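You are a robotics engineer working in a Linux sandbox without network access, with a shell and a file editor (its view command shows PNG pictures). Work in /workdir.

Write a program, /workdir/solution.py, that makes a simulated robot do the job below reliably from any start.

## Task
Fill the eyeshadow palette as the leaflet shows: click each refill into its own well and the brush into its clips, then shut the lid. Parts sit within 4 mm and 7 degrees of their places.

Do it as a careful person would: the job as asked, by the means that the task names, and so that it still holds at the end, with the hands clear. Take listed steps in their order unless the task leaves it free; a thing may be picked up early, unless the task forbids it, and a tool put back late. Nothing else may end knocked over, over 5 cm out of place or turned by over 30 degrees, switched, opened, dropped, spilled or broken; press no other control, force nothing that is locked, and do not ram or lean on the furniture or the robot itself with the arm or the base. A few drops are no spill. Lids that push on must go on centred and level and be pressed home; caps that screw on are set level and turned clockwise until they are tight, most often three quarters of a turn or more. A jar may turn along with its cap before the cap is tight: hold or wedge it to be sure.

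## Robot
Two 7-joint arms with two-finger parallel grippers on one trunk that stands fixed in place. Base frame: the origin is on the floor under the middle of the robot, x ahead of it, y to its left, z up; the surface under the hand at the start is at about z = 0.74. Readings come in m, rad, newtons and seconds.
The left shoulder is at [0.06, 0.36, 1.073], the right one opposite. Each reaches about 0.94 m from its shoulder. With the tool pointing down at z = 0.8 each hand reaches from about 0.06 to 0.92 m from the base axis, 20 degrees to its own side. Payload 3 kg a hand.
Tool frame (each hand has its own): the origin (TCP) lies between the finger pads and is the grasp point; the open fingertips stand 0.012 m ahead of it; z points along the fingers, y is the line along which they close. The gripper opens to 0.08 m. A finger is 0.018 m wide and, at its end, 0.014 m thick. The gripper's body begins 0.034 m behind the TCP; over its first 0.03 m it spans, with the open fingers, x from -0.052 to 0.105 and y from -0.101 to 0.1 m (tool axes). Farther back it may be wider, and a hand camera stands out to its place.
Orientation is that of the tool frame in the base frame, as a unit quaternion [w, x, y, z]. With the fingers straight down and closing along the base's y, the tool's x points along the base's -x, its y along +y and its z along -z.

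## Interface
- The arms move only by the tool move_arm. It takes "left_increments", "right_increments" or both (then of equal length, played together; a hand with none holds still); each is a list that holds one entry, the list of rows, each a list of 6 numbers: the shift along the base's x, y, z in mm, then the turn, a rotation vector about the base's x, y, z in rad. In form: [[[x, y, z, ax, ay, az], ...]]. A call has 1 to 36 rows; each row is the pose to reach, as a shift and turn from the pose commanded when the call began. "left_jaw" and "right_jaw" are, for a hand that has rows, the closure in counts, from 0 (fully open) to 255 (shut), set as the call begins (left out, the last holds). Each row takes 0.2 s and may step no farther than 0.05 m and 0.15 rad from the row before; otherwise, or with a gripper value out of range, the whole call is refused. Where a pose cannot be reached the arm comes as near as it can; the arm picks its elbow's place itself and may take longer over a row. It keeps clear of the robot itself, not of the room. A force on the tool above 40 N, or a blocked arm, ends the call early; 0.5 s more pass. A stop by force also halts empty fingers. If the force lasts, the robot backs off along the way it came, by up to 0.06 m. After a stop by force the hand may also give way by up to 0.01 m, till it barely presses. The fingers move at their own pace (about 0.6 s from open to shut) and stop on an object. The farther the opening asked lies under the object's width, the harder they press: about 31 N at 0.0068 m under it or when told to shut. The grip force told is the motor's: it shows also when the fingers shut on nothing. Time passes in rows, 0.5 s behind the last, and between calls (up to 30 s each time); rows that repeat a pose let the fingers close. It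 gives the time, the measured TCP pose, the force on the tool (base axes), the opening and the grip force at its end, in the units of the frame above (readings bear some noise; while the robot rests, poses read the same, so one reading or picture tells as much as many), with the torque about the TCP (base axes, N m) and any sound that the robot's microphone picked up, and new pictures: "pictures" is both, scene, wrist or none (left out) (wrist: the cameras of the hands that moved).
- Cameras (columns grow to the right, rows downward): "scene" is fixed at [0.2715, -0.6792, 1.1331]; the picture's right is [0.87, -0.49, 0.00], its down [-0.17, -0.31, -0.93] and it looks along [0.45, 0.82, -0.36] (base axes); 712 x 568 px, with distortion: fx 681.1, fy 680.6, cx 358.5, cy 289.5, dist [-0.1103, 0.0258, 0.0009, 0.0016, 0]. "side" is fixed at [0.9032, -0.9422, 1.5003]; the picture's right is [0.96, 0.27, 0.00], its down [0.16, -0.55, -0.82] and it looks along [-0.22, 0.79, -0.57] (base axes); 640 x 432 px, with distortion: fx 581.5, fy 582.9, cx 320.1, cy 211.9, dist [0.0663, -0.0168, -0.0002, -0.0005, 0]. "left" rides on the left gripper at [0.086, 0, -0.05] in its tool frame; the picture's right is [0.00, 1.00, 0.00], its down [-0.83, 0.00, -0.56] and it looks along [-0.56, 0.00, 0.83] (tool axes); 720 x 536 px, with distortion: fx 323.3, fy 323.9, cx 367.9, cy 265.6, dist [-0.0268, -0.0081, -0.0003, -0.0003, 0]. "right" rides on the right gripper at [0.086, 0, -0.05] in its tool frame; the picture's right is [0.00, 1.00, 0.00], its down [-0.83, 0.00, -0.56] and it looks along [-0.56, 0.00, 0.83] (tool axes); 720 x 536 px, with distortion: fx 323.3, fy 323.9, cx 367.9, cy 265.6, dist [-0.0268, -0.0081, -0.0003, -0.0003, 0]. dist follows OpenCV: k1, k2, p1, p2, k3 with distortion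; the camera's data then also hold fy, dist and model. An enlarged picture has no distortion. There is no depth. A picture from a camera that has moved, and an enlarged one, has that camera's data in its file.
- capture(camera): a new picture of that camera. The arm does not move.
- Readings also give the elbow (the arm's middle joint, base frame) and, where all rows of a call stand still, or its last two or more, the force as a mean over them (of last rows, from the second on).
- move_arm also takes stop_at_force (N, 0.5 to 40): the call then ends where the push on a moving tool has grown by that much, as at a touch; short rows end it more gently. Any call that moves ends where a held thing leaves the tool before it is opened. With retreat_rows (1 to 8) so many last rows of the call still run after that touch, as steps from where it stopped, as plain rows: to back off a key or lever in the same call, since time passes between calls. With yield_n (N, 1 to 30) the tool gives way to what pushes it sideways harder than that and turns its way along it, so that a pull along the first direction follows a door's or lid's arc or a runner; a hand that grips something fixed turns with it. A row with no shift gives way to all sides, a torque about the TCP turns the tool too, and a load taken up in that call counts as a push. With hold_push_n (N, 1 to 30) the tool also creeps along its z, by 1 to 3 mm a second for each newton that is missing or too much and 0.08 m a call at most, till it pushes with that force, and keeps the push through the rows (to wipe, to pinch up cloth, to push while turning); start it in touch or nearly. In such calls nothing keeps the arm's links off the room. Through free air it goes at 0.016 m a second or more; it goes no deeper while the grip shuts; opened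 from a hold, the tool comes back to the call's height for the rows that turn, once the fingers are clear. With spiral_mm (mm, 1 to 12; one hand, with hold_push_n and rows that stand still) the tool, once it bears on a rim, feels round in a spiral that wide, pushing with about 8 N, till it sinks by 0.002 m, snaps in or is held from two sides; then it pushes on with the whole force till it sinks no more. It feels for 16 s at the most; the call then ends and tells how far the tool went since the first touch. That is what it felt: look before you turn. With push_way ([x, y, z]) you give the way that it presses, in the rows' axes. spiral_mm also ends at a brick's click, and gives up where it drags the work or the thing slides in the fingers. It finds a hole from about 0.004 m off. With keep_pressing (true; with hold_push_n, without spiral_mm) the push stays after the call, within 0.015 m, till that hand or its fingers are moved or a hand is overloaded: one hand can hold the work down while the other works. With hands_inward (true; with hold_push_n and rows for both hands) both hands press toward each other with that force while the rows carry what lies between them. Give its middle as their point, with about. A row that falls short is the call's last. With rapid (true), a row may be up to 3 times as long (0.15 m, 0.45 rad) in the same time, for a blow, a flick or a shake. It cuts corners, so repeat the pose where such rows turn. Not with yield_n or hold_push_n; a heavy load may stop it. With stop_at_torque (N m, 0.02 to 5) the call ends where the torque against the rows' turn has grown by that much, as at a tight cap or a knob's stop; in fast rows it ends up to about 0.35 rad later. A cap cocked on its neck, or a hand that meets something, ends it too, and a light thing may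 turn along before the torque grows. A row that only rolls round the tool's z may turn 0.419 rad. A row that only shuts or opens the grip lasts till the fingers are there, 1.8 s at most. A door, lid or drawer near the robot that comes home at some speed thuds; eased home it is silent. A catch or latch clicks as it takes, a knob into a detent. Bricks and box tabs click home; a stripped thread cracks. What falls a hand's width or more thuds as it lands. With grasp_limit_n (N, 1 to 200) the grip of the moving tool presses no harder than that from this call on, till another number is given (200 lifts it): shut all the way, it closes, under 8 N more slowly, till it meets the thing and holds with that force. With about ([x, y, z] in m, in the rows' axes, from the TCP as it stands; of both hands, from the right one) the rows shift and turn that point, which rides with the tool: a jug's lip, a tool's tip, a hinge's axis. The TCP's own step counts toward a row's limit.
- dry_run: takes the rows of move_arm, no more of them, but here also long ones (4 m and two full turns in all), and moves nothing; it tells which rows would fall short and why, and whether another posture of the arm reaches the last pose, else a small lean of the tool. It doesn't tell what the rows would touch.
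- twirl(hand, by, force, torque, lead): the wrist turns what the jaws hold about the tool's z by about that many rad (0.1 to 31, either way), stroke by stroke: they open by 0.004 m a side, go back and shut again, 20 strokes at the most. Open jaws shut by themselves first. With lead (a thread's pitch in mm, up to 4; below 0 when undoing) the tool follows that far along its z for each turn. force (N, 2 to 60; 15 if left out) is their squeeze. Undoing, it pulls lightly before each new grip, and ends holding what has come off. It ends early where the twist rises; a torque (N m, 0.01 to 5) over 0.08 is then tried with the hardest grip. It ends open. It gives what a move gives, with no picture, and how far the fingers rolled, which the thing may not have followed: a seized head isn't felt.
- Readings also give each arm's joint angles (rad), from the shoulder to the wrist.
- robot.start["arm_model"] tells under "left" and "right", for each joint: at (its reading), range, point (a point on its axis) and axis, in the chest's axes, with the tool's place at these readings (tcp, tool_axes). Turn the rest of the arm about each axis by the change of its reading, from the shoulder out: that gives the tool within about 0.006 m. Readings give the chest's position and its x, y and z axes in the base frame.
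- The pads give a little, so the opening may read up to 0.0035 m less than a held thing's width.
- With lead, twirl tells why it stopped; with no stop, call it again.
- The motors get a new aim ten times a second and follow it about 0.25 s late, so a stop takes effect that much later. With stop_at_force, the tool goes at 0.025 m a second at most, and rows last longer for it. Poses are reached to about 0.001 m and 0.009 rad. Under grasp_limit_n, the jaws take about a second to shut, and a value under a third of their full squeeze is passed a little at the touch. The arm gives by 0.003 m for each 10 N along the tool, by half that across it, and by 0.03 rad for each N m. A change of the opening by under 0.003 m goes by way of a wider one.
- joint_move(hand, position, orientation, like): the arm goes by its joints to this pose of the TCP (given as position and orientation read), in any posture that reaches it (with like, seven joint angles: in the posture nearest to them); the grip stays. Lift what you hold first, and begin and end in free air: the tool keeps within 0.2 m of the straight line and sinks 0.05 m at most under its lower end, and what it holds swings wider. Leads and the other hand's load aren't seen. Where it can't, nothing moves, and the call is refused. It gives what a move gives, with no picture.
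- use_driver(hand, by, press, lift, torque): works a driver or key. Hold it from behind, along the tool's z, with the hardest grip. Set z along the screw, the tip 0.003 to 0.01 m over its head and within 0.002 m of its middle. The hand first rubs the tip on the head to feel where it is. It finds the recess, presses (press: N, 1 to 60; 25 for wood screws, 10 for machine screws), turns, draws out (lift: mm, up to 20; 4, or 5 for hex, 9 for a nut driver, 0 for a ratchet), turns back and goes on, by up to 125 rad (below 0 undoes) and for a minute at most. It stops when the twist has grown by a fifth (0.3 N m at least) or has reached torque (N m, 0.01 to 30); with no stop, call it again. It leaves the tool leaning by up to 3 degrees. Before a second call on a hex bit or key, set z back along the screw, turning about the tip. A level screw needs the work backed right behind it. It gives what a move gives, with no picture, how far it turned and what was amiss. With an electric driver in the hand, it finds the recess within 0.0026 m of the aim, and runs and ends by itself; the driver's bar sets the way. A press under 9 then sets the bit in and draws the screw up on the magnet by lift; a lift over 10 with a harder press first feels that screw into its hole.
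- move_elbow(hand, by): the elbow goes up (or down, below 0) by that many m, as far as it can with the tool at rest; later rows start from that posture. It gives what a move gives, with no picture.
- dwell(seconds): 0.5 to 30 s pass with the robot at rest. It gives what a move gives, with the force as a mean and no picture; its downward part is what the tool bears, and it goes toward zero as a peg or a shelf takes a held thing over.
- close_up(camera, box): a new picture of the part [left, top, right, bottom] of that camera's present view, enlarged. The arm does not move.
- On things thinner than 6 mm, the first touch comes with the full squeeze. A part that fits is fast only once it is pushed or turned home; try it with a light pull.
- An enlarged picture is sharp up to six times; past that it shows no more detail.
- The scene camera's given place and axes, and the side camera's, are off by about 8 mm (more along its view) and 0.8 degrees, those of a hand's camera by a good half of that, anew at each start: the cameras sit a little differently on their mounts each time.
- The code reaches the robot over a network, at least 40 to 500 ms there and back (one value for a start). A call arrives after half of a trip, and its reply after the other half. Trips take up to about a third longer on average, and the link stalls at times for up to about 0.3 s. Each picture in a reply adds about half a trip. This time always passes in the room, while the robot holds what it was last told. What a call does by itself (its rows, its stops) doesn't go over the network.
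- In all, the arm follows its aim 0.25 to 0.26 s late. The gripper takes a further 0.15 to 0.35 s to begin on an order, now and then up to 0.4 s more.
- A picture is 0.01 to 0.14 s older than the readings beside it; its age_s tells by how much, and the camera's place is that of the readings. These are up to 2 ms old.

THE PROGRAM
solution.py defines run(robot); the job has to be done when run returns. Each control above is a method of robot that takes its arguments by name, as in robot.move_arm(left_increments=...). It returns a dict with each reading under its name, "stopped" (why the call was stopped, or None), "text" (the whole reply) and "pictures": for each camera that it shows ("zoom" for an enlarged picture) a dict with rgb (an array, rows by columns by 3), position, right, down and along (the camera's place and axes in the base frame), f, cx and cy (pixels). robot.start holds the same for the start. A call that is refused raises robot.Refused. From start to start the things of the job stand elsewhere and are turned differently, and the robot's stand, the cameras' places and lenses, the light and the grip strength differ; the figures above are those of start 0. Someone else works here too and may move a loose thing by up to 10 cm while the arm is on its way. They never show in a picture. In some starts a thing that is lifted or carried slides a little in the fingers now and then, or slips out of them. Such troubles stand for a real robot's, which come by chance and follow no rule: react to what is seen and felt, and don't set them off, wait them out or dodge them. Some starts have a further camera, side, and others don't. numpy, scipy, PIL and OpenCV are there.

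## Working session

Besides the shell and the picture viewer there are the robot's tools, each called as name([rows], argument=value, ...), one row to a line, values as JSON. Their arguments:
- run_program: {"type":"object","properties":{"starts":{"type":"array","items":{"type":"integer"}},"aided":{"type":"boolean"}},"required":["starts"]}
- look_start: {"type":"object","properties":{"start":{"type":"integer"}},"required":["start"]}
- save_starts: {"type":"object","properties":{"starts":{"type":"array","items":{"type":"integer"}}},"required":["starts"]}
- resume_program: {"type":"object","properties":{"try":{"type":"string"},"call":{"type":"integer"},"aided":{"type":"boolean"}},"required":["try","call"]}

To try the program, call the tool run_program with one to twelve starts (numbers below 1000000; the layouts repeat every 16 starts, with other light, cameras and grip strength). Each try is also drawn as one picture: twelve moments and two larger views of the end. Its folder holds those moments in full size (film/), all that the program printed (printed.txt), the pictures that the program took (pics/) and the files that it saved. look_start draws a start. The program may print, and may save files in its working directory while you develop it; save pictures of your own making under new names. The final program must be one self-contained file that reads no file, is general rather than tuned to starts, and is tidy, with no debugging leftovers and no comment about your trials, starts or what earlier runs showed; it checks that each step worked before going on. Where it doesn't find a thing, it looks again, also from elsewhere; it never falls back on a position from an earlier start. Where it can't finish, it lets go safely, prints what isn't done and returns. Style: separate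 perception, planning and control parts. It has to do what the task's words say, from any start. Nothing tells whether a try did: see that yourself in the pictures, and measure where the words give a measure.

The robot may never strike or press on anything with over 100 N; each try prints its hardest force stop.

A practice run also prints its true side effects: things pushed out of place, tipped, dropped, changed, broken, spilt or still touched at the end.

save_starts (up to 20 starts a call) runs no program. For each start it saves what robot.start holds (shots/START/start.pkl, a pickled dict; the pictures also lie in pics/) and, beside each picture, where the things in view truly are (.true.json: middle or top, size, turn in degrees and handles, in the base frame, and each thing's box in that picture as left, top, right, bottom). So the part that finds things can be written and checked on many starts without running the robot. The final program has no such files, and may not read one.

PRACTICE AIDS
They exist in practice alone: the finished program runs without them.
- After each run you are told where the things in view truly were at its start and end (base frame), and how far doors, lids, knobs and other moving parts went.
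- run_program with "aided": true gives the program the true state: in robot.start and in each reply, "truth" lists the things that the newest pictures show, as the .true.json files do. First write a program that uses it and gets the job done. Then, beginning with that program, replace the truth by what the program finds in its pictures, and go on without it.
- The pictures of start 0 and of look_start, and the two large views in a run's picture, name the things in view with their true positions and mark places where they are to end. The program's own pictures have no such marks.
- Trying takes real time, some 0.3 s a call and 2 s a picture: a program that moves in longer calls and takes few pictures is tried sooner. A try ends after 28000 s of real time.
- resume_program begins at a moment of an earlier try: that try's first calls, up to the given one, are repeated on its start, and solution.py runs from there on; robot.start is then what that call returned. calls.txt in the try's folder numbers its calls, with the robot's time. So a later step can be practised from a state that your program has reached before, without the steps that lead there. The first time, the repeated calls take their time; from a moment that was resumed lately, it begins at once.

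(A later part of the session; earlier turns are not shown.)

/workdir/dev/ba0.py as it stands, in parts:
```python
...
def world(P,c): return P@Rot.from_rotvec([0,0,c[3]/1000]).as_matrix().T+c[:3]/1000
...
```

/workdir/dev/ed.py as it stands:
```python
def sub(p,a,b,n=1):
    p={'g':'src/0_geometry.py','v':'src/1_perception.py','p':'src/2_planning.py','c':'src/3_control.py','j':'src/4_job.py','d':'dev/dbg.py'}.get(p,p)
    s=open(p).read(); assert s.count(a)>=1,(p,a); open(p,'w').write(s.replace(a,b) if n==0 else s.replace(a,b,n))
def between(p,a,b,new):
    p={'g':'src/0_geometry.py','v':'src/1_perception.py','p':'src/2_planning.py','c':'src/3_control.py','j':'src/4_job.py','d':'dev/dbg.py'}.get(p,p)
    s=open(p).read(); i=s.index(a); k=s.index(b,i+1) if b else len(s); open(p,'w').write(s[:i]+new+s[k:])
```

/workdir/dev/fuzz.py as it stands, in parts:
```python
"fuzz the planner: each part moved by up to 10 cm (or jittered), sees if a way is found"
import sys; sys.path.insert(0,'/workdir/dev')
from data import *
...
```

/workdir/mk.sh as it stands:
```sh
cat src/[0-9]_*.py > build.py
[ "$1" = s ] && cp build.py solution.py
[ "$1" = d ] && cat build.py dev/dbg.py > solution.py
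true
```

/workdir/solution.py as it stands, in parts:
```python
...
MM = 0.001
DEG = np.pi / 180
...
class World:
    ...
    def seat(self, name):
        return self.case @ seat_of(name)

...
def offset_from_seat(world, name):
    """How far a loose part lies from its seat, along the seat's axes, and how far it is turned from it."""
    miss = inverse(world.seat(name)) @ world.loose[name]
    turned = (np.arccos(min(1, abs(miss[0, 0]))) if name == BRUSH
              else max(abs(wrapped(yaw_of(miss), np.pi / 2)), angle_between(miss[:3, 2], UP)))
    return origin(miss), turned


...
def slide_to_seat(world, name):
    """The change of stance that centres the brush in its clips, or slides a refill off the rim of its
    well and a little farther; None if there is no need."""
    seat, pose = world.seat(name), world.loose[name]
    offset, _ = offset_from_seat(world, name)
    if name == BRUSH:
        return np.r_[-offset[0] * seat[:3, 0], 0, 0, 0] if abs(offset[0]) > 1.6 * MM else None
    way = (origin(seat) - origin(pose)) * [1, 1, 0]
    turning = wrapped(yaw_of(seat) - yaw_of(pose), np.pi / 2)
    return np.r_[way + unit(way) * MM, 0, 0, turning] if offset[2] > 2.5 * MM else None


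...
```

```bash
cd /workdir; cat src/0_geometry.py src/3_control.py
```

```text
"""Fill an eyeshadow palette as its leaflet shows: six refills, the brush, then the lid.

The parts of this file: geometry and the shapes of things, perception (pictures to poses),
planning (poses to paths), control (paths to calls of the robot) and the job itself.
"""
import copy
import itertools
from collections import namedtuple
from contextlib import suppress
from functools import partial

import cv2
import numpy as np
from scipy.spatial.transform import Rotation

# ======================================================================================
# Geometry.  A pose is a 4 x 4 matrix in the base frame; lengths are in m, angles in rad.
# ======================================================================================

MM = 0.001
DEG = np.pi / 180
UP = np.array([0.0, 0.0, 1.0])


def frame(position=(0, 0, 0), axes=np.eye(3)):
    pose = np.eye(4)
    pose[:3, :3], pose[:3, 3] = axes, position
    return pose


def shift(x=0.0, y=0.0, z=0.0):
    return frame((x, y, z))


def turn(x=0.0, y=0.0, z=0.0):
    return frame(axes=Rotation.from_rotvec((x, y, z)).as_matrix())


def twist(six):
    """The pose made of a shift and a rotation vector."""
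    return frame(six[:3], Rotation.from_rotvec(six[3:]).as_matrix())


def level(x, y, z, yaw):
    return shift(x, y, z) @ turn(z=yaw)


def inverse(pose):
    return frame(-pose[:3, :3].T @ pose[:3, 3], pose[:3, :3].T)


def apply(pose, points):
    return np.asarray(points, float) @ pose[:3, :3].T + pose[:3, 3]


def origin(pose):
    return pose[:3, 3].copy()


def yaw_of(pose):
    return np.arctan2(pose[1, 0], pose[0, 0])


def rotation_vector(axes):
    return Rotation.from_matrix(axes).as_rotvec()


def length(vectors):
    return np.linalg.norm(vectors, axis=-1)


def distance_between(pose, other):
    return length(origin(pose) - origin(other))


def dot(a, b):
    return (a * b).sum(-1)


def unit(vectors):
    return vectors / np.maximum(length(vectors), 1e-12)[..., None]


def wrapped(angle, period=2 * np.pi):
    return (angle + period / 2) % period - period / 2


def angle_between(a, b):
    return np.arccos(np.clip(unit(a) @ unit(b), -1, 1))


Box = namedtuple("Box", "pose half")
CORNERS = np.array(list(itertools.product((-1, 1), repeat=3)), float)


def box(x, y, z, pose=np.eye(4)):
    """The box that spans these ranges (in mm) along the axes of the pose."""
    spans = np.array([x, y, z]) * MM
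    return Box(pose @ frame(spans.mean(1)), np.abs(spans[:, 1] - spans[:, 0]) / 2)


def placed(pose, boxes):
    return [Box(pose @ b.pose, b.half) for b in boxes]


def grown(boxes, by):
    return [Box(b.pose, b.half + by) for b in boxes]


def blocked(eye, points, boxes):
    """Which of the points the boxes hide from the eye."""
    hidden = np.zeros(points.shape[:-1], bool)
    for b in boxes:
        start = apply(inverse(b.pose), eye)
        rays = (points - eye) @ b.pose[:3, :3] + 1e-12
        low, high = (-b.half - start) / rays, (b.half - start) / rays
        enters, leaves = np.minimum(low, high).max(-1), np.maximum(low, high).min(-1)
        hidden |= (enters < leaves) & (enters < 1) & (leaves > 0)
    return hidden


def separation(poses_a, half_a, poses_b, half_b):
    """The gap between pairs of boxes, by separating axes; below zero where they overlap."""
    a, b = poses_a[:, :3, :3].transpose(0, 2, 1), poses_b[:, :3, :3].transpose(0, 2, 1)
    crossed = np.cross(a[:, :, None], b[:, None]).reshape(-1, 9, 3)
    axes = np.concatenate([a, b, unit(crossed + 1e-7)], 1)
    apart = np.abs(axes @ (poses_b[:, :3, 3] - poses_a[:, :3, 3])[..., None])
    extent = (np.abs(axes @ poses_a[:, :3, :3]) @ half_a[..., None]
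              + np.abs(axes @ poses_b[:, :3, :3]) @ half_b[..., None])
    return (apart - extent).max((1, 2))


# ======================================================================================
# Shapes.  The case's frame lies in the middle of its top, with x toward the hinge.
# ======================================================================================

TABLE_HEIGHT, NEAREST_WALL = 0.74, 0.57
CASE_HALF = np.array([60.0, 70.0]) * MM
CASE_HEIGHT = 14 * MM
WELL_HALF = 16.48 * MM
WELL_DEPTH = 5 * MM
WELLS = {"purple": (33, -44), "pink": (33, 0), "cream": (33, 44),      # in the leaflet's order
         "teal": (-15, -44), "brown": (-15, 0), "orange": (-15, 44)}
BRUSH, CASE, LID = "brush", "case", "lid"
PARTS = (*WELLS, BRUSH)
CLIP_LINE, CLIP_SEAT = -45 * MM, 7 * MM
HINGE = 61 * MM
LID_OPEN, LID_LENGTH, LID_THICKNESS = 125 * DEG, 121.5 * MM, 17.4 * MM
REFILL_HALF = np.array([16.0, 16.0, 7.0]) * MM
RING_HALF, REFILL_ROUNDING = 13.75 * MM, 1.25 * MM
BRUSH_RADIUS, HANDLE_HALF, BRUSH_HALF = 5.2 * MM, 31.8 * MM, 58 * MM
BOARD_HALF, BOARD_HEIGHT = np.array([100.0, 75.0]) * MM, 9 * MM
LEAFLET_HALF_WIDTH, LEAFLET_SLOPE, LEAFLET_LEAN = 210 * MM, 297 * MM, 27 * DEG
FINGERTIP = 12 * MM


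def seat_of(name):
    """Where a part ends, in the case's frame."""
    if name == BRUSH:
        return level(CLIP_LINE, 0, CLIP_SEAT, np.pi / 2)
    return shift(*np.array(WELLS[name]) * MM, REFILL_HALF[2] - WELL_DEPTH)


def part_box(name):
    half = np.array([BRUSH_HALF, BRUSH_RADIUS, BRUSH_RADIUS]) if name == BRUSH else REFILL_HALF
    return Box(np.eye(4), half)


def case_boxes(case):
    clips = [box((-54, -36), (side * 23, side * 29), (0, 9), case) for side in (-1, 1)]
    return [box((-60, 60), (-70, 70), (-14, 0), case)] + clips


def lid_frame(case, angle):
    """On the hinge; the lid reaches along -x, and z points out of its outer face."""
    return case @ shift(HINGE) @ turn(y=angle)


def lid_box(lid):
    return box((-LID_LENGTH / MM, 2), (-70, 70), (0, LID_THICKNESS / MM), lid)


def leaflet_face(leaflet):
    """From the middle of the leaflet's foot: z runs up its face, x into it."""
    return leaflet @ turn(y=LEAFLET_LEAN)


def leaflet_boxes(leaflet):
    return [box((0, 5), (-210, 210), (0, 297), leaflet_face(leaflet)),
            box((0, 195), (-210, 210), (0, 4), leaflet),
            box((100, 195), (-210, 210), (0, 190), leaflet)]


def finger_boxes(opening):
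    """The two fingertips and then the two shanks, in the tool's frame."""
    inner = opening / MM / 2
    tips = [box((-9, 9), (s * inner, s * (inner + 14.5)), (-7, 12)) for s in (-1, 1)]
    shanks = [box((-10.5, 10.5), (s * (inner + 5), s * (inner + 26)), (-34, -7)) for s in (-1, 1)]
    return tips + shanks


HAND_BOXES = [box((-20, 20), (-102, 102), (-60, -34)),                      # body
              box((-29, 29), (-104, 104), (-108, -60)),
              box((-53, -25), (-22, 22), (-84, -46)),                       # block
              box((-17, 17), (-15, 15), (-34, 4), shift(86 * MM, 0, -50 * MM) @ turn(y=-34 * DEG)),
              box((25, 85), (-7, 7), (-100, -66)),                          # camera and its strut
              box((-45, 45), (-90, 100), (-155, -108)),                     # last link
              box((-45, 45), (-45, 45), (-260, -155))]


# ======================================================================================
# Control.  Stances become rows of move_arm, and what comes back is checked.
# ======================================================================================

GENTLE_GRIP, FULL_GRIP = 12, 200                                                          # N
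GIVE = 0.3 * MM                                                                           # per N
FAST, CARRYING, SLOW, CREEPING, PRESSING = 40 * MM, 22 * MM, 6 * MM, 2 * MM, 0.5 * MM    # per row
PARKED = {"left": np.array([0.38, 0.40, 1.08, -0.15, -0.2, -0.9]),       # with the camera on the table's middle
          "right": np.array([0.38, -0.40, 1.08, 0.15, -0.2, 0.9])}
PARKED_JOINTS = [-0.2, -0.78, 0.0, 2.81, 0.0, 1.0, -0.9]


class Setback(Exception):
    """A step did not go as planned."""


class Link:
    """The robot, with its latest readings and the sounds that it has heard."""

    def __init__(self, robot):
        self.robot, self.readings, self.sounds = robot, robot.start, []

    def call(self, control, **arguments):
        try:
            reply = getattr(self.robot, control)(**arguments)
        except self.robot.Refused as refusal:
            raise Setback(f"the robot refused {control}: {refusal}") from None
        if "left_position" in reply:
            self.readings = reply
        self.sounds += [line for line in reply["text"].splitlines() if line.startswith("heard")]
        return reply

    def heard(self, *words):
        return any(word in sound for sound in self.sounds for word in words)


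class Arm:
    """One arm with its gripper and camera."""

    def __init__(self, link, hand):
        self.link, self.hand, self.camera = link, hand, Camera()
        self.whole_view = self.camera_in_tool = None
        self.stalls = 0             # the moves in a row that were blocked or fell short

    @property
    def tool(self):
        w, x, y, z = self.link.readings[self.hand + "_orientation"]
        return frame(self.link.readings[self.hand + "_position"], Rotation.from_quat([x, y, z, w]).as_matrix())

    @property
    def stance(self):
        return stances_of(self.hand, self.tool, self.joints[6] * (1 if self.hand == "left" else -1))[0]

    @property
    def joints(self):
        return self.link.readings[self.hand + "_joint angles"]

    @property
    def opening(self):
        return self.link.readings[self.hand + "_grip_width"]

    def boxes(self):
        """The fingers, the hand and the forearm."""
        forearm = Box(arm_at(self.hand, self.tool[None])[1][0], FOREARM_HALF)
        return placed(self.tool, finger_boxes(self.opening) + HAND_BOXES) + [forearm]

    def holds(self, name):
        squeezing = self.link.readings[self.hand + "_gripper_force"] > 5
        return squeezing and self.opening > 0.7 * width_of(name)

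    def play(self, tools, opening=None, **limits):
        """One call through these poses of the tool; tells why it was stopped, if it was."""
        now = self.tool
        rows = [[*(tool[:3, 3] - now[:3, 3]) / MM, *rotation_vector(tool[:3, :3] @ now[:3, :3].T)] for tool in tools]
        arguments = {self.hand + "_increments": [np.array(rows).tolist()]}
        if opening is not None:
            arguments[self.hand + "_jaw"] = round(255 * float(np.clip(1 - opening / WIDEST, 0, 1)))
        arguments.update({key: limit for key, limit in limits.items() if limit is not None})
        return self.link.call("move_arm", **arguments)["stopped"]

    def move(self, goal, pace, opening=None, stop_at_force=None):
        """Straight to a stance, piece by piece; tells whether it got there without such a touch."""
        start = self.stance
        turning = length(goal[3:] - start[3:])
        rows = 1.5 * max(length(goal[:3] - start[:3]) / pace, turning / min(0.11, 8 * pace))
        pieces = int(max(rows / 30, turning / 1.1)) + 1
        times = np.linspace(0, 1, int(rows / pieces) + 3)
        for piece in range(pieces):
            stances = start + np.outer((piece + 3 * times ** 2 - 2 * times ** 3) / pieces, goal - start)
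            stopped = self.play(tools_at(stances[1:]), opening, stop_at_force=stop_at_force)
            if stopped and "blocked" not in stopped:
                if stop_at_force:
                    return False
                raise Setback(f"the {self.hand} arm was stopped: {stopped}")
            if pace > SLOW:
                self.keep_elbow_up()
            if not stopped and 5 * MM < effort(self.stance, stances[-1]) < 30 * MM:
                self.play(tools_at(np.linspace(self.stance, stances[-1], 5)[1:]))
            if stopped or effort(self.stance, stances[-1]) > 8 * MM:
                self.stalls += 1
                self.play(tools_at(np.linspace(self.stance, stances[0], 2 + len(stances))[1:]))
                raise Setback(f"the {self.hand} arm " + ("was blocked" if stopped else "fell short"))
        self.stalls = 0
        return True

    def keep_elbow_up(self):
        """Brings the elbow back into the upright plane that the plans assume, once it has drifted out."""
        near_wall = self.link.readings[self.hand + "_elbow"][1] > NEAREST_WALL - 0.15
        if abs(np.sin(self.joints[1]) * np.sin(self.joints[2])) > (0.15 if near_wall else 0.3):
            self.link.call("move_elbow", hand=self.hand, by=0.3)

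    def unwind(self):
        """Goes by its joints to the parked stance, in a plain posture; a low hand first rises as far as it can."""
        if self.stance[2] < 0.95:
            self.play([shift(z=height) @ self.tool for height in np.linspace(0.02, 0.18, 12)])
        x, y, z, w = Rotation.from_matrix(tools_at(PARKED[self.hand])[0, :3, :3]).as_quat().tolist()
        self.link.call("joint_move", hand=self.hand, position=PARKED[self.hand][:3].tolist(),
                       orientation=[w, x, y, z], like=PARKED_JOINTS)
        self.stalls = 0

    def set_fingers(self, opening, **limits):
        self.play([self.tool] * 2, opening, **limits)

    def unload(self):
        """Rises just clear of whatever the fingertips bear on; they would catch on it as they open or shut."""
        self.play([self.tool] * 3)
        load = self.link.readings[self.hand + "_mean force"][2]
        if load > 0.5:
            self.play([shift(z=0.7 * MM + GIVE * load) @ self.tool] * 2)

    def press(self, direction, travel, force):
        """Creeps along a direction until it meets this force; tells whether it did."""
        steps = np.arange(1, min(int(travel / PRESSING), 36) + 1) * PRESSING
        return bool(self.play([shift(*direction * step) @ self.tool for step in steps], stop_at_force=force))

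    def drag(self, change):
        """Sets the fingertips lightly on what is under them and changes the stance by so much, piece by
        piece; it ends early where they slip off."""
        self.press(-UP, 0.008, 2)
        height = self.stance[2]
        pieces = int(length(change[:3]) / (25 * MM)) + 1
        for _ in range(pieces):
            stances = self.stance + np.outer(np.r_[0, np.linspace(0, 1, 9)] / pieces, change)
            self.play(tools_at(stances), hold_push_n=3, push_way=[0, 0, -1])
            if self.stance[2] < height - 3 * MM:
                break

    def view_of(self, picture, allowance):
        boxes = grown(finger_boxes(self.opening) + HAND_BOXES[:1], allowance)
        return View(picture, self.camera, placed(self.tool, boxes))

    def look(self):
        self.whole_view = self.view_of(self.link.call("capture", camera=self.hand)["pictures"][self.hand], 5 * MM)
        self.camera_in_tool = inverse(self.tool) @ self.whole_view.told
        return self.whole_view

    def look_at(self, point, radius):
        """An enlarged picture of what lies within a radius of a point."""
        if self.whole_view is None:
            self.look()
        seen = apply(inverse(self.tool @ self.camera_in_tool @ self.camera.mount), point)
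        size = np.array(self.whole_view.raw.shape[1::-1])
        half = size / 2 * np.clip(2 * radius * self.whole_view.lens[0, 0] / max(seen[2], 0.02) / size[1], 1 / 6, 0.95)
        middle = np.clip(self.whole_view.pixels(seen), half, size - half)
        part = [int(value) for value in (*(middle - half), *(middle + half))]
        return self.view_of(self.link.call("close_up", camera=self.hand, box=part)["pictures"]["zoom"], MM)
```

```bash
cd /workdir; ls runs | tail -14; cat dev/lg.sh; d=$(ls -d runs/038*117* 2>/dev/null | head -1); echo $d; ls $d | head; grep -n -i "pink" $d/log.txt | grep -v untwisted | head -40 | cut -c1-220
```

```text
037_start96
037_start97
037_start98
037_start99
038_start105
038_start106
038_start107
038_start108
038_start109
038_start110
038_start111
038_start112
038_start117
038_start119
# sh dev/lg.sh RUNPREFIX : setbacks and outcome of each try
for d in runs/$1*; do echo "== $d $(grep -c '^done' $d/log.txt) done; $(tail -1 $d/printed.txt | cut -c1-120)"; grep -n -E "^setback|Traceback|Error|note|blocked" $d/log.txt | cut -c1-150 | head -${2:-12}; done
runs/038_start117
calls.txt
film
film.png
log.txt
pics
printed.txt
solution.py
v004.pkl
v006.pkl
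v010.pkl
12: examine 59 pink 1 [ 542.4 -307.   745.1] tilt 0.4 yaw -7 
26: pick 86 pink right grip[ 0.   0.  14.8] p-0.0 [ 0.54 -0.31  0.76 -0.01  0.   -0.13] 0.39
40:setback: the pink did not snap in
41: examine 119 pink 1 [694.8 -53.3 756.1] tilt 10.4 yaw 7 
45:setback: the pink did not snap in
46: examine 126 pink 1 [695.  -55.7 754.9] tilt 0.2 yaw 7 
50:done: putting in the pink
```

```bash
cd /workdir; sed -n 24,52p runs/038_start117/log.txt | cut -c1-240; sed -n 92,130p runs/038_start117/calls.txt | cut -c1-260
```

```text
  press True 0.7753 [0.1, 0.8, -0.3]
done: putting in the purple
 pick 86 pink right grip[ 0.   0.  14.8] p-0.0 [ 0.54 -0.31  0.76 -0.01  0.   -0.13] 0.39
  watch 88 204 0.86 False
  unload False [0.18] 0.1
  held w 0.0315 [ 543.8 -307.8  744.9] tilt 0.1 yaw -8
  aim 96 grip[ 0.   0.2 14.8] p-0.4 miss [-0.23 -0.89 20.41] [ 0.2  0.7 -0.2] drop 5.3
  aim 99 grip[-0.3  0.1 14.8] p-0.5 miss [-0.05 -0.8   0.93] [-0.2 -0.   0.1] drop 5.3
  aim 101 grip[-0.1  0.3 14.6] p-0.6 miss [-0.04 -0.82  0.87] [-0.3  0.1 -0. ] drop 5.3
  aim 103 grip[-0.2  0.4 14.5] p-0.5 miss [ 0.22 -0.8   0.22] [-0.4  0.2 -0.2] drop 5.8
  aim 105 grip[ 0.2  0.1 14.6] p-0.5 miss [ 0.38 -0.71  0.6 ] [ 0.2 -0.2 -0.3] drop 5.8
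  aim 107 grip[ 0.1  0.4 14.8] p-0.5 miss [ 0.24 -0.64  1.09] [ 0.2 -0.2 -0. ] drop 5.3
  unload True [10.22, 0] -0.1
  before press [1.78 0.41 1.98] 11.7
  press True 0.7806 [1.0, -0.3, 0.8]
  press True 0.7803 [-0.2, -0.3, 3.5]
setback: the pink did not snap in
 examine 119 pink 1 [694.8 -53.3 756.1] tilt 10.4 yaw 7 
  before press [ 1.42 -2.09  1.43] 10.5
  press True 0.7804 [0.8, -0.7, 2.0]
  press True 0.7803 [0.5, -0.6, 1.5]
setback: the pink did not snap in
 examine 126 pink 1 [695.  -55.7 754.9] tilt 0.2 yaw 7 
  before press [ 1.27 -4.47  0.29] 0.6
   call 128 move_arm None ['heard: snap']
  press True 0.7755 [-0.4, 0.3, 0.4]
done: putting in the pink
 pick 130 cream left grip[ 0.   0.  14.8] p-0.0 [0.7  0.19 0.77 0.   0.   0.29] 0.39
   untwisted right [-0.05 -0.87 -0.15  2.84  0.07  0.99 -1.1 ]
92 178.2 s move_arm
93 179.7 s move_arm
94 182.4 s move_arm
95 187.4 s move_arm
96 187.7 s close_up
97 189.5 s move_arm
98 191.8 s move_arm
99 192.0 s close_up
100 193.2 s move_arm
101 193.4 s close_up
102 194.7 s move_arm
103 194.8 s close_up
104 196.1 s move_arm
105 196.3 s close_up
106 197.6 s move_arm
107 197.8 s close_up
108 199.3 s move_arm
109 200.3 s move_arm
110 202.1 s move_arm
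111 204.8 s move_arm
112 205.0 s close_up
113 206.5 s move_arm
114 208.2 s move_arm
115 210.6 s move_arm
116 213.2 s move_arm
117 215.9 s move_arm
118 217.5 s move_arm
119 217.7 s close_up
120 219.4 s move_arm
121 221.1 s move_arm
122 222.9 s move_arm
123 225.5 s move_arm
124 228.2 s move_arm
125 229.6 s move_arm
126 229.7 s close_up
127 231.4 s move_arm
128 233.1 s move_arm
129 234.6 s move_arm
130 237.3 s move_arm
```

```bash
cd /workdir; python3 - <<'E'
import sys
sys.path.insert(0,'/workdir/dev')
from ed import *
sub('p','''    seat, pose = world.seat(name), world.loose[name]
    offset, _ = offset_from_seat(world, name)
''','''    seat, pose = world.seat(name), world.loose[name]
    offset, turned = offset_from_seat(world, name)
''')
sub('p','''turning] if offset[2] > 2.5 * MM else None''','''turning] if offset[2] > 2.5 * MM or turned > 6 * DEG else None''')
E
sh mk.sh s; python3 -c "import ast;ast.parse(open('solution.py').read())"; awk 'length>120' solution.py; grep -n -i -E "truth|dbg|open\(|pickle|imwrite|trial|start [0-9]|TODO" solution.py; wc solution.py; python3 -m pyflakes solution.py 2>&1 | head; cat src/1_perception.py | head -400
```

```text
  2290  13689 110442 solution.py
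python3.13: No module named pyflakes


# ======================================================================================
# Perception.  A thing is first spotted in views of the table warped as if seen from
# above; then its edges are fitted in enlarged pictures.
# ======================================================================================

# A tint is log(red / green), log(blue / green), log(green), against the white of the case.
TINTS = {"purple": (0.24, 0.59, -1.1), "pink": (0.545, 0.23, -0.65), "cream": (0.025, -0.205, -0.3),
         "teal": (-0.93, 0.0, -0.6), "brown": (0.345, -0.275, -1.3), "orange": (0.54, -0.71, -0.9),
         "mat": (0.0, -0.01, -0.75)}
MAP_STEP = 2 * MM
MAP_X, MAP_Y = np.arange(0.33, 1.05, MAP_STEP), np.arange(-0.58, 0.68, MAP_STEP)

Edges = namedtuple("Edges", "points along outward response weight", defaults=[1.0])


class Camera:
    """What has been learnt of a hand's camera: how it sits on its mount, and its colour cast."""

    def __init__(self):
        self.mount = np.eye(4)
        self.white = np.zeros(3, np.float32)


class View:
    """A picture without distortion, with its camera and the boxes of the hand in front of it."""

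    def __init__(self, picture, camera, hand_boxes):
        self.lens = np.array([[picture["f"], 0, picture["cx"]],
                              [0, picture.get("fy", picture["f"]), picture["cy"]], [0, 0, 1]])
        rgb = np.asarray(picture["rgb"])
        if picture.get("dist") is not None:
            rgb = cv2.undistort(rgb, self.lens, np.asarray(picture["dist"], float))
        logs = np.log(cv2.GaussianBlur(rgb.astype(np.float32), (0, 0), 0.7) + 3)
        self.raw = np.dstack([logs[..., 0] - logs[..., 1], logs[..., 2] - logs[..., 1], logs[..., 1]])
        axes = np.array([picture["right"], picture["down"], picture["along"]]).T
        self.told = frame(picture["position"], Rotation.from_matrix(axes).as_matrix())
        self.camera, self.hand_boxes = camera, hand_boxes

    @property
    def pose(self):
        return self.told @ self.camera.mount

    @property
    def tints(self):
        return self.raw - self.camera.white

    def pixels(self, points_in_camera):
        scaled = points_in_camera @ self.lens.T
        return scaled[..., :2] / np.maximum(scaled[..., 2:], 1e-6)

    def project(self, points):
        return self.pixels(apply(inverse(self.pose), points))

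    def pixels_per_metre(self, point):
        return self.lens[0, 0] / max(apply(inverse(self.pose), point)[2], 0.02)

    def covers(self, points):
        pixels = self.project(points)
        return ((pixels > 3) & (pixels < np.array(self.raw.shape[1::-1]) - 4)).all(-1)

    def shows(self, points, screens=()):
        return self.covers(points) & ~blocked(origin(self.pose), points, [*self.hand_boxes, *screens])

    def tints_at(self, points, screens=()):
        """The tints at a grid of points; NaN where the view does not show them."""
        values = sample(self.tints, self.project(points))
        values[~self.shows(points, screens)] = np.nan
        return values


def sample(image, pixels):
    grid = pixels.astype(np.float32).reshape(-1, pixels.shape[-2], 2)
    values = cv2.remap(image, grid, None, cv2.INTER_LINEAR, borderMode=cv2.BORDER_REPLICATE)
    return values.reshape(pixels.shape[:-1] + image.shape[2:])


def tint_distance(tints, name):
    """How many usual spreads the tints lie from a thing's own."""
    own = np.array(TINTS[name], np.float32)
    spread = (np.array([0.03, 0.05, 0.45]) + np.array([0.09, 0.13, 0]) * np.abs(own)).astype(np.float32)
    return length((tints - own) / spread)


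def likeness(tints, name):
    return np.exp(-0.5 * tint_distance(tints, name) ** 2)


def brightness(tints):
    return tints[..., 2]


def whiteness(tints):
    return 2 * tints[..., 1] - tints[..., 0] + tints[..., 2]


def warmth(tints):
    return tints[..., 0] - tints[..., 1]


def grid_on(pose, half, count=9):
    x, y = np.meshgrid(*(np.linspace(-h, h, count) for h in half[:2]))
    return apply(pose, np.dstack([x, y, 0 * x]))


# ---- spotting ------------------------------------------------------------------------

class Overview:
    """Views of the table warped onto a level plane at about the height of the things on it."""

    def __init__(self, views, table, screens=()):
        self.views, self.table, self.screens = views, table, screens
        x, y = np.meshgrid(MAP_X, MAP_Y)
        points = np.dstack([x, y, np.full_like(x, table + 0.011)])
        self.layers = np.array([view.tints_at(points, screens) for view in views])

    def map(self, feature):
        """A feature of the tints, averaged over the views that show each place."""
        layers = feature(self.layers)
        shown = np.isfinite(layers).sum(0)
        merged = np.nansum(layers, 0) / np.maximum(shown, 1)
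        merged[shown == 0] = np.median(merged[shown > 0])
        return merged.astype(np.float32)


def stencil(pattern, yaw, radius):
    """A pattern, given as a function of a thing's own x and y in mm, as a turned kernel."""
    steps = np.arange(-int(radius / MAP_STEP), int(radius / MAP_STEP) + 1) * MAP_STEP / MM
    x, y = np.meshgrid(steps, steps)
    cos, sin = np.cos(yaw), np.sin(yaw)
    return np.asarray(pattern(cos * x + sin * y, cos * y - sin * x), np.float32)


def mean_under(image, pattern, yaw, radius):
    kernel = stencil(pattern, yaw, radius)
    return cv2.filter2D(image, -1, kernel / kernel.sum(), borderType=cv2.BORDER_REPLICATE)


def within(x, y, half_x, half_y):
    return (np.abs(x) < half_x) & (np.abs(y) < half_y)


def best_spots(score_at, yaws, height, count, apart, least):
    """The poses with the highest scores, given a map of scores for each yaw."""
    best = np.full((len(MAP_Y), len(MAP_X)), -np.inf)
    best_yaw = np.zeros_like(best)
    for yaw in yaws:
        score = score_at(yaw)
        best_yaw[score > best] = yaw
        best = np.maximum(best, score)
    spots = []
    while len(spots) < count and best.max() > least:
        row, column = np.unravel_index(best.argmax(), best.shape)
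        spots.append(level(MAP_X[column], MAP_Y[row], height, best_yaw[row, column]))
        best[np.hypot(MAP_X - MAP_X[column], (MAP_Y - MAP_Y[row])[:, None]) < apart] = -np.inf
    return spots


def plate_contrast(image, yaw, half_x, half_y):
    """How much a rectangle stands out from its surroundings, mostly on its weakest side."""
    radius = np.hypot(half_x + 12, half_y + 12) * MM
    steps = []
    for sign in (-1, 1):
        for side in (lambda x, y, at: within(sign * x - half_x - at, y, 4, half_y),
                     lambda x, y, at: within(x, sign * y - half_y - at, half_x, 4)):
            inner = stencil(lambda x, y: side(x, y, -5), yaw, radius)
            outer = stencil(lambda x, y: side(x, y, 5), yaw, radius)
            steps.append(cv2.filter2D(image, -1, inner / inner.sum() - outer / outer.sum()))
    return 0.7 * np.min(steps, 0) + 0.3 * np.mean(steps, 0)


def spot_case(overview):
    """Likely poses of the case, each of which may still be half a turn off."""
    image = overview.map(whiteness)
    return best_spots(lambda yaw: plate_contrast(image, yaw, *CASE_HALF / MM),
                      np.arange(0, 180, 5) * DEG, overview.table + CASE_HEIGHT, 3, 0.06, 0.1)


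def spot_refill(overview, name):
    image = overview.map(lambda tints: likeness(tints, name))
    inner = mean_under(image, lambda x, y: np.hypot(x, y) < 13, 0, 0.04)
    around = mean_under(image, lambda x, y: np.abs(np.hypot(x, y) - 34) < 5, 0, 0.04)
    return best_spots(lambda _: inner - 1.5 * around, [0], overview.table + 0.01, 3, 0.04, 0.08)


def spot_brush(overview):
    """Likely poses of the brush: a dark bar with copper at both ends."""
    light = overview.map(brightness)
    red = overview.map(lambda tints: np.clip(tints[..., 0], 0, 0.35))

    def score_at(yaw):
        def mean(image, x0, y0, half_x):
            return mean_under(image, lambda x, y: within(x - x0, y - y0, half_x, 3), yaw, 0.05)
        flanks = np.minimum(mean(light, 0, -12, 30), mean(light, 0, 12, 30))
        ends = np.minimum(mean(red, -40, 0, 7), mean(red, 40, 0, 7))
        return np.minimum(flanks - mean(light, 0, 0, 30), 4 * (ends - mean(red, 0, 0, 26)))

    return best_spots(score_at, np.arange(0, 180, 6) * DEG, overview.table + 0.01, 3, 0.05, 0.1)


# ---- fitting edges -------------------------------------------------------------------

def step_in(feature, inside):
    """The response to an edge inside which a feature is higher (inside = 1) or lower (-1)."""
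    def response(profiles, _):
        values = np.exp(feature(profiles))
        return inside * (np.roll(values, 2, 1) - np.roll(values, -2, 1)) / values.mean(1, keepdims=True)
    return response


def any_step(profiles, steps_per_mm):
    """The response to an edge between any two tints."""
    reach = int(0.3 * steps_per_mm) + 1
    return length((np.roll(profiles, reach, 1) - np.roll(profiles, -reach, 1)) * [1, 1, 0.5])


def line_on(own):
    """The response to the first thin line of another colour, going outward over a ground of this tint."""
    def response(profiles, steps_per_mm):
        hue, other = length((profiles - own)[..., :2]), length((profiles - own) * [1, 1, 0.25])
        lines = cv2.morphologyEx(other, cv2.MORPH_TOPHAT, np.ones((1, int(1.6 * steps_per_mm) | 1), np.uint8))
        lines = cv2.GaussianBlur(lines, (31, 1), 0.15 * steps_per_mm)
        inward = range(int(1.1 * steps_per_mm) + 1, int(2.4 * steps_per_mm) + 2)
        ground = np.mean([np.roll(hue, k, 1) for k in inward], 0) / (0.2 * length(own[:2]) + 0.02)
        earlier = np.max([np.roll(lines, k, 1) for k in inward], 0) / 0.02
        first = 0.17 * lines / (lines + 0.05) / (1 + ground ** 4 + earlier ** 4)
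        return cv2.GaussianBlur(first, (31, 1), 0.25 * steps_per_mm)
    return response


def border_of(own):
    """The response to the border of a patch of this tint against any other colour."""
    def response(profiles, steps_per_mm):
        rgb = np.exp(profiles[..., 2:] + profiles * [1, 1, 0])
        steps = (np.roll(rgb, 2, 1) - np.roll(rgb, -2, 1)) / rgb.mean((1, 2), keepdims=True)
        other = length((profiles - own) * [1, 1, 0.08])
        near = range(2, int(steps_per_mm) + 3)
        inside, outside = (np.min([np.roll(other, side * k, 1) for k in near], 0) for side in (1, -1))
        return length(steps - 0.7 * steps.mean(2, keepdims=True)) * np.clip(outside / (inside + 0.02) - 1, 0, 1)
    return response


def rectangle_edges(pose, half, response, count=9, share=0.8):
    outward = np.repeat([[1, 0, 0], [0, 1, 0], [-1, 0, 0], [0, -1, 0]], count, 0)
    along = np.cross(UP, outward)
    offsets = np.tile(np.linspace(-share, share, count), 4)[:, None]
    points = (outward + along * offsets) * np.array([half[0], half[1], 0])
    return placed_edges(pose, Edges(points, along, outward, response))


def some_edges(edges, keep):
    return edges._replace(points=edges.points[keep], along=edges.along[keep], outward=edges.outward[keep])


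def placed_edges(pose, edges):
    axes = pose[:3, :3].T
    return edges._replace(points=apply(pose, edges.points), along=edges.along @ axes, outward=edges.outward @ axes)


def shown_edges(edges, view, pose, screens=()):
    return some_edges(edges, view.shows(apply(pose, edges.points), screens))


def find_marks(view, tints, in_camera, edges, reach):
    """Looks across each edge for its place in the picture: the model's points, the pixels found,
    the direction across the edge in weighted m per pixel, and whether there was a clear edge."""
    points = apply(in_camera, edges.points)
    pixels = view.pixels(points)
    along = unit(view.pixels(apply(in_camera, edges.points + edges.along * 1e-4)) - pixels)
    across = along[:, ::-1] * [1, -1]
    outward = view.pixels(apply(in_camera, edges.points + edges.outward * 1e-4)) - pixels
    across *= np.where((across * outward).sum(1) < 0, -1, 1)[:, None]
    scale = view.lens[0, 0] / np.maximum(points[:, 2], 0.02)
    step = max(0.1 * MM, 0.6 / scale.mean())
    margin = int(2.4 * MM / step) + 4
    offsets = np.arange(-int(reach / step) - margin, int(reach / step) + margin + 1) * step
    line = pixels[:, None] + (across * scale[:, None])[:, None] * offsets[:, None]
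    profiles = np.mean([sample(tints, line + (along * scale[:, None] * side * 3 * step)[:, None])
                        for side in range(-4, 5)], 0)
    response = edges.response(profiles, MM / step)[:, margin - 1:1 - margin]
    offsets = offsets[margin - 1:1 - margin]
    best = (response * (1 - 0.4 * (offsets / reach) ** 2))[:, 1:-1].argmax(1) + 1
    before, peak, after = (response[np.arange(len(best)), best + k] for k in (-1, 0, 1))
    fine = np.clip(0.5 * (before - after) / np.minimum(before - 2 * peak + after, -1e-9), -1, 1)
    found = pixels + across * (scale * (offsets[best] + fine * step))[:, None]
    return edges.points, found, edges.weight * across / scale[:, None], peak > 0.035


def count_found(view, pose, edges):
    """How many points of the edges a view shows just where they should be."""
    if not len(edges.points):
        return 0
    points, found, across, clear = find_marks(view, view.tints, inverse(view.pose) @ pose, edges, MM)
    return (clear & (np.abs(((view.project(apply(pose, points)) - found) * across).sum(1)) < 0.23 * MM)).sum()


def fit_edges(views, in_camera, edges_in, spread, reaches, tolerance=0.3 * MM):
    """Finds the numbers x, each about 0 within its spread, for which a thing at in_camera(x, view)
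    has the edges_in(x, view) where the views show them.  Also gives the share that agrees."""
    x, spread, agreeing = np.zeros(len(spread)), np.array(spread, float), 0.0
    tints = [view.tints for view in views]

    def misses(numbers):
        return np.concatenate([((view.pixels(apply(in_camera(numbers, view), points)) - found) * across).sum(1)
                               for view, (points, found, across, _) in marks])

    for reach in reaches:
        marks = [(view, find_marks(view, image, in_camera(x, view), edges, reach))
                 for view, image in zip(views, tints) for edges in edges_in(x, view) if len(edges.points)]
        if not marks:
            return x, 0.0
        clear = np.concatenate([mark[3] for _, mark in marks])
        for softness in (reach, reach / 3, reach / 6):
            miss = misses(x)
            slope = np.array([misses(x + nudge) - miss for nudge in np.eye(len(x)) * 1e-6]).T / 1e-6
            weights = clear / (1 + (miss / softness) ** 2) ** 2 / max(tolerance, reach / 4) ** 2
            x = x - np.linalg.solve((slope.T * weights) @ slope + np.diag(spread ** -2),
                                    (slope.T * weights) @ miss + x / spread ** 2)
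        agreeing = (clear & (np.abs(misses(x)) < tolerance)).sum() / max(len(clear), 12)
    return x, agreeing


def fit_pose(views, guess, edges_at, spread, reaches, tolerance=0.3 * MM):
    """fit_edges for a pose near a guess; the spread is in mm and degrees, in the thing's own axes."""
    x, agreeing = fit_edges(views, lambda x, view: inverse(view.pose) @ guess @ twist(x),
                            lambda x, view: edges_at(view, guess @ twist(x)),
                            np.array(spread) * np.repeat([MM, DEG], 3), np.array(reaches) * MM, tolerance)
    return guess @ twist(x), agreeing


# ---- the refills ---------------------------------------------------------------------

RING_MARKS = 9


def ring_edges(eye, own):
    """The silver ring on a refill's top, but for a side that merges with the outline from this eye."""
    ring = rectangle_edges(shift(z=REFILL_HALF[2]), [RING_HALF] * 2, line_on(own), RING_MARKS, 0.85)
    sight = eye - ring.points
    return some_edges(ring, (sight[:, 2] > 0.01) & (sight[:, 2] > -0.8 * (sight * ring.outward).sum(1)))


def outline_edges(eye, response, weight=1.0):
    """The outline of a refill, a box with rounded edges, from an eye in its frame."""
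    core, axes, marks = REFILL_HALF - REFILL_ROUNDING, np.eye(3), []
    for (i, j, k), a, b in itertools.product(((0, 1, 2), (1, 2, 0), (2, 0, 1)), (-1, 1), (-1, 1)):
        if (a * eye[j] > core[j]) != (b * eye[k] > core[k]):
            middle = a * core[j] * axes[j] + b * core[k] * axes[k]
            outward = unit(np.cross(axes[i], eye - middle))
            outward *= np.sign(outward @ middle)
            marks += [(middle + REFILL_ROUNDING * outward + share * core[i] * axes[i], axes[i], outward)
                      for share in np.linspace(-0.8, 0.8, 2 if i == 2 else 4)]
    return Edges(*np.array(marks).transpose(1, 0, 2), response, weight)


def corners_of(outline):
    """The four corners of an outline that is about a quadrilateral, clockwise in the picture."""
    first = outline[length(outline - outline.mean(0)).argmax()]
    third = outline[length(outline - first).argmax()]
    aside = (outline - first) @ ((third - first)[::-1] * [1, -1])
    return np.array([first, outline[aside.argmax()], third, outline[aside.argmin()]], float)


def roughness_of(tints, kernel):
    return length(cv2.morphologyEx(tints, cv2.MORPH_GRADIENT, kernel) * [1, 1, 0.5])


def faces_near(view, name, point, roughest):
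    """The corners of the smooth patches of a refill's colour, the nearest to a point first."""
    per_mm = view.pixels_per_metre(point) * MM
    tints = cv2.GaussianBlur(view.tints, (0, 0), 0.2 * per_mm)
    disc = cv2.getStructuringElement(cv2.MORPH_ELLIPSE, (int(1.2 * per_mm) | 1,) * 2)
    mask = ((tint_distance(tints, name) < 4) & (roughness_of(tints, disc) < roughest)).astype(np.uint8)
    mask = cv2.morphologyEx(mask, cv2.MORPH_OPEN, disc, iterations=2)
    patches = [corners_of(outline[:, 0]) for outline in cv2.findContours(mask, cv2.RETR_LIST, cv2.CHAIN_APPROX_NONE)[0]
               if 11 < np.sqrt(cv2.contourArea(outline)) / per_mm < 36]
    return sorted(patches, key=lambda corners: length(corners.mean(0) - view.project(point)))[:3]


def poses_from_face(view, corners, face, half):
    """The two poses at which a refill shows these corners of a face, given in its own frame."""
    model = np.array([(-1, 1, 0), (1, 1, 0), (1, -1, 0), (-1, -1, 0)]) * [*half, 0]
    _, turns, shifts, _ = cv2.solvePnPGeneric(model, corners, view.lens, None, flags=cv2.SOLVEPNP_IPPE)
    return [view.pose @ twist(np.r_[moved[:, 0], turned[:, 0]]) @ inverse(face) for turned, moved in zip(turns, shifts)]


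def faces(view, pose):
    """Whether a refill turns its top toward a view."""
    return apply(inverse(pose), origin(view.pose))[2] > REFILL_HALF[2]


def refill_guesses(view, name, near, ring_shown):
    """Rough poses of a refill near a pose, from a face that is taken for its top or else its underside."""
    face, half = (turn(), 12 * MM) if ring_shown else (turn(x=np.pi), 14 * MM)
    if ring_shown == faces(view, near):
        yield near
    for roughest in (0.09, 0.05, 0.16):
        for corners in faces_near(view, name, origin(near), roughest):
            yield from (pose for pose in poses_from_face(view, corners, face @ shift(z=REFILL_HALF[2]), (half, half))
```

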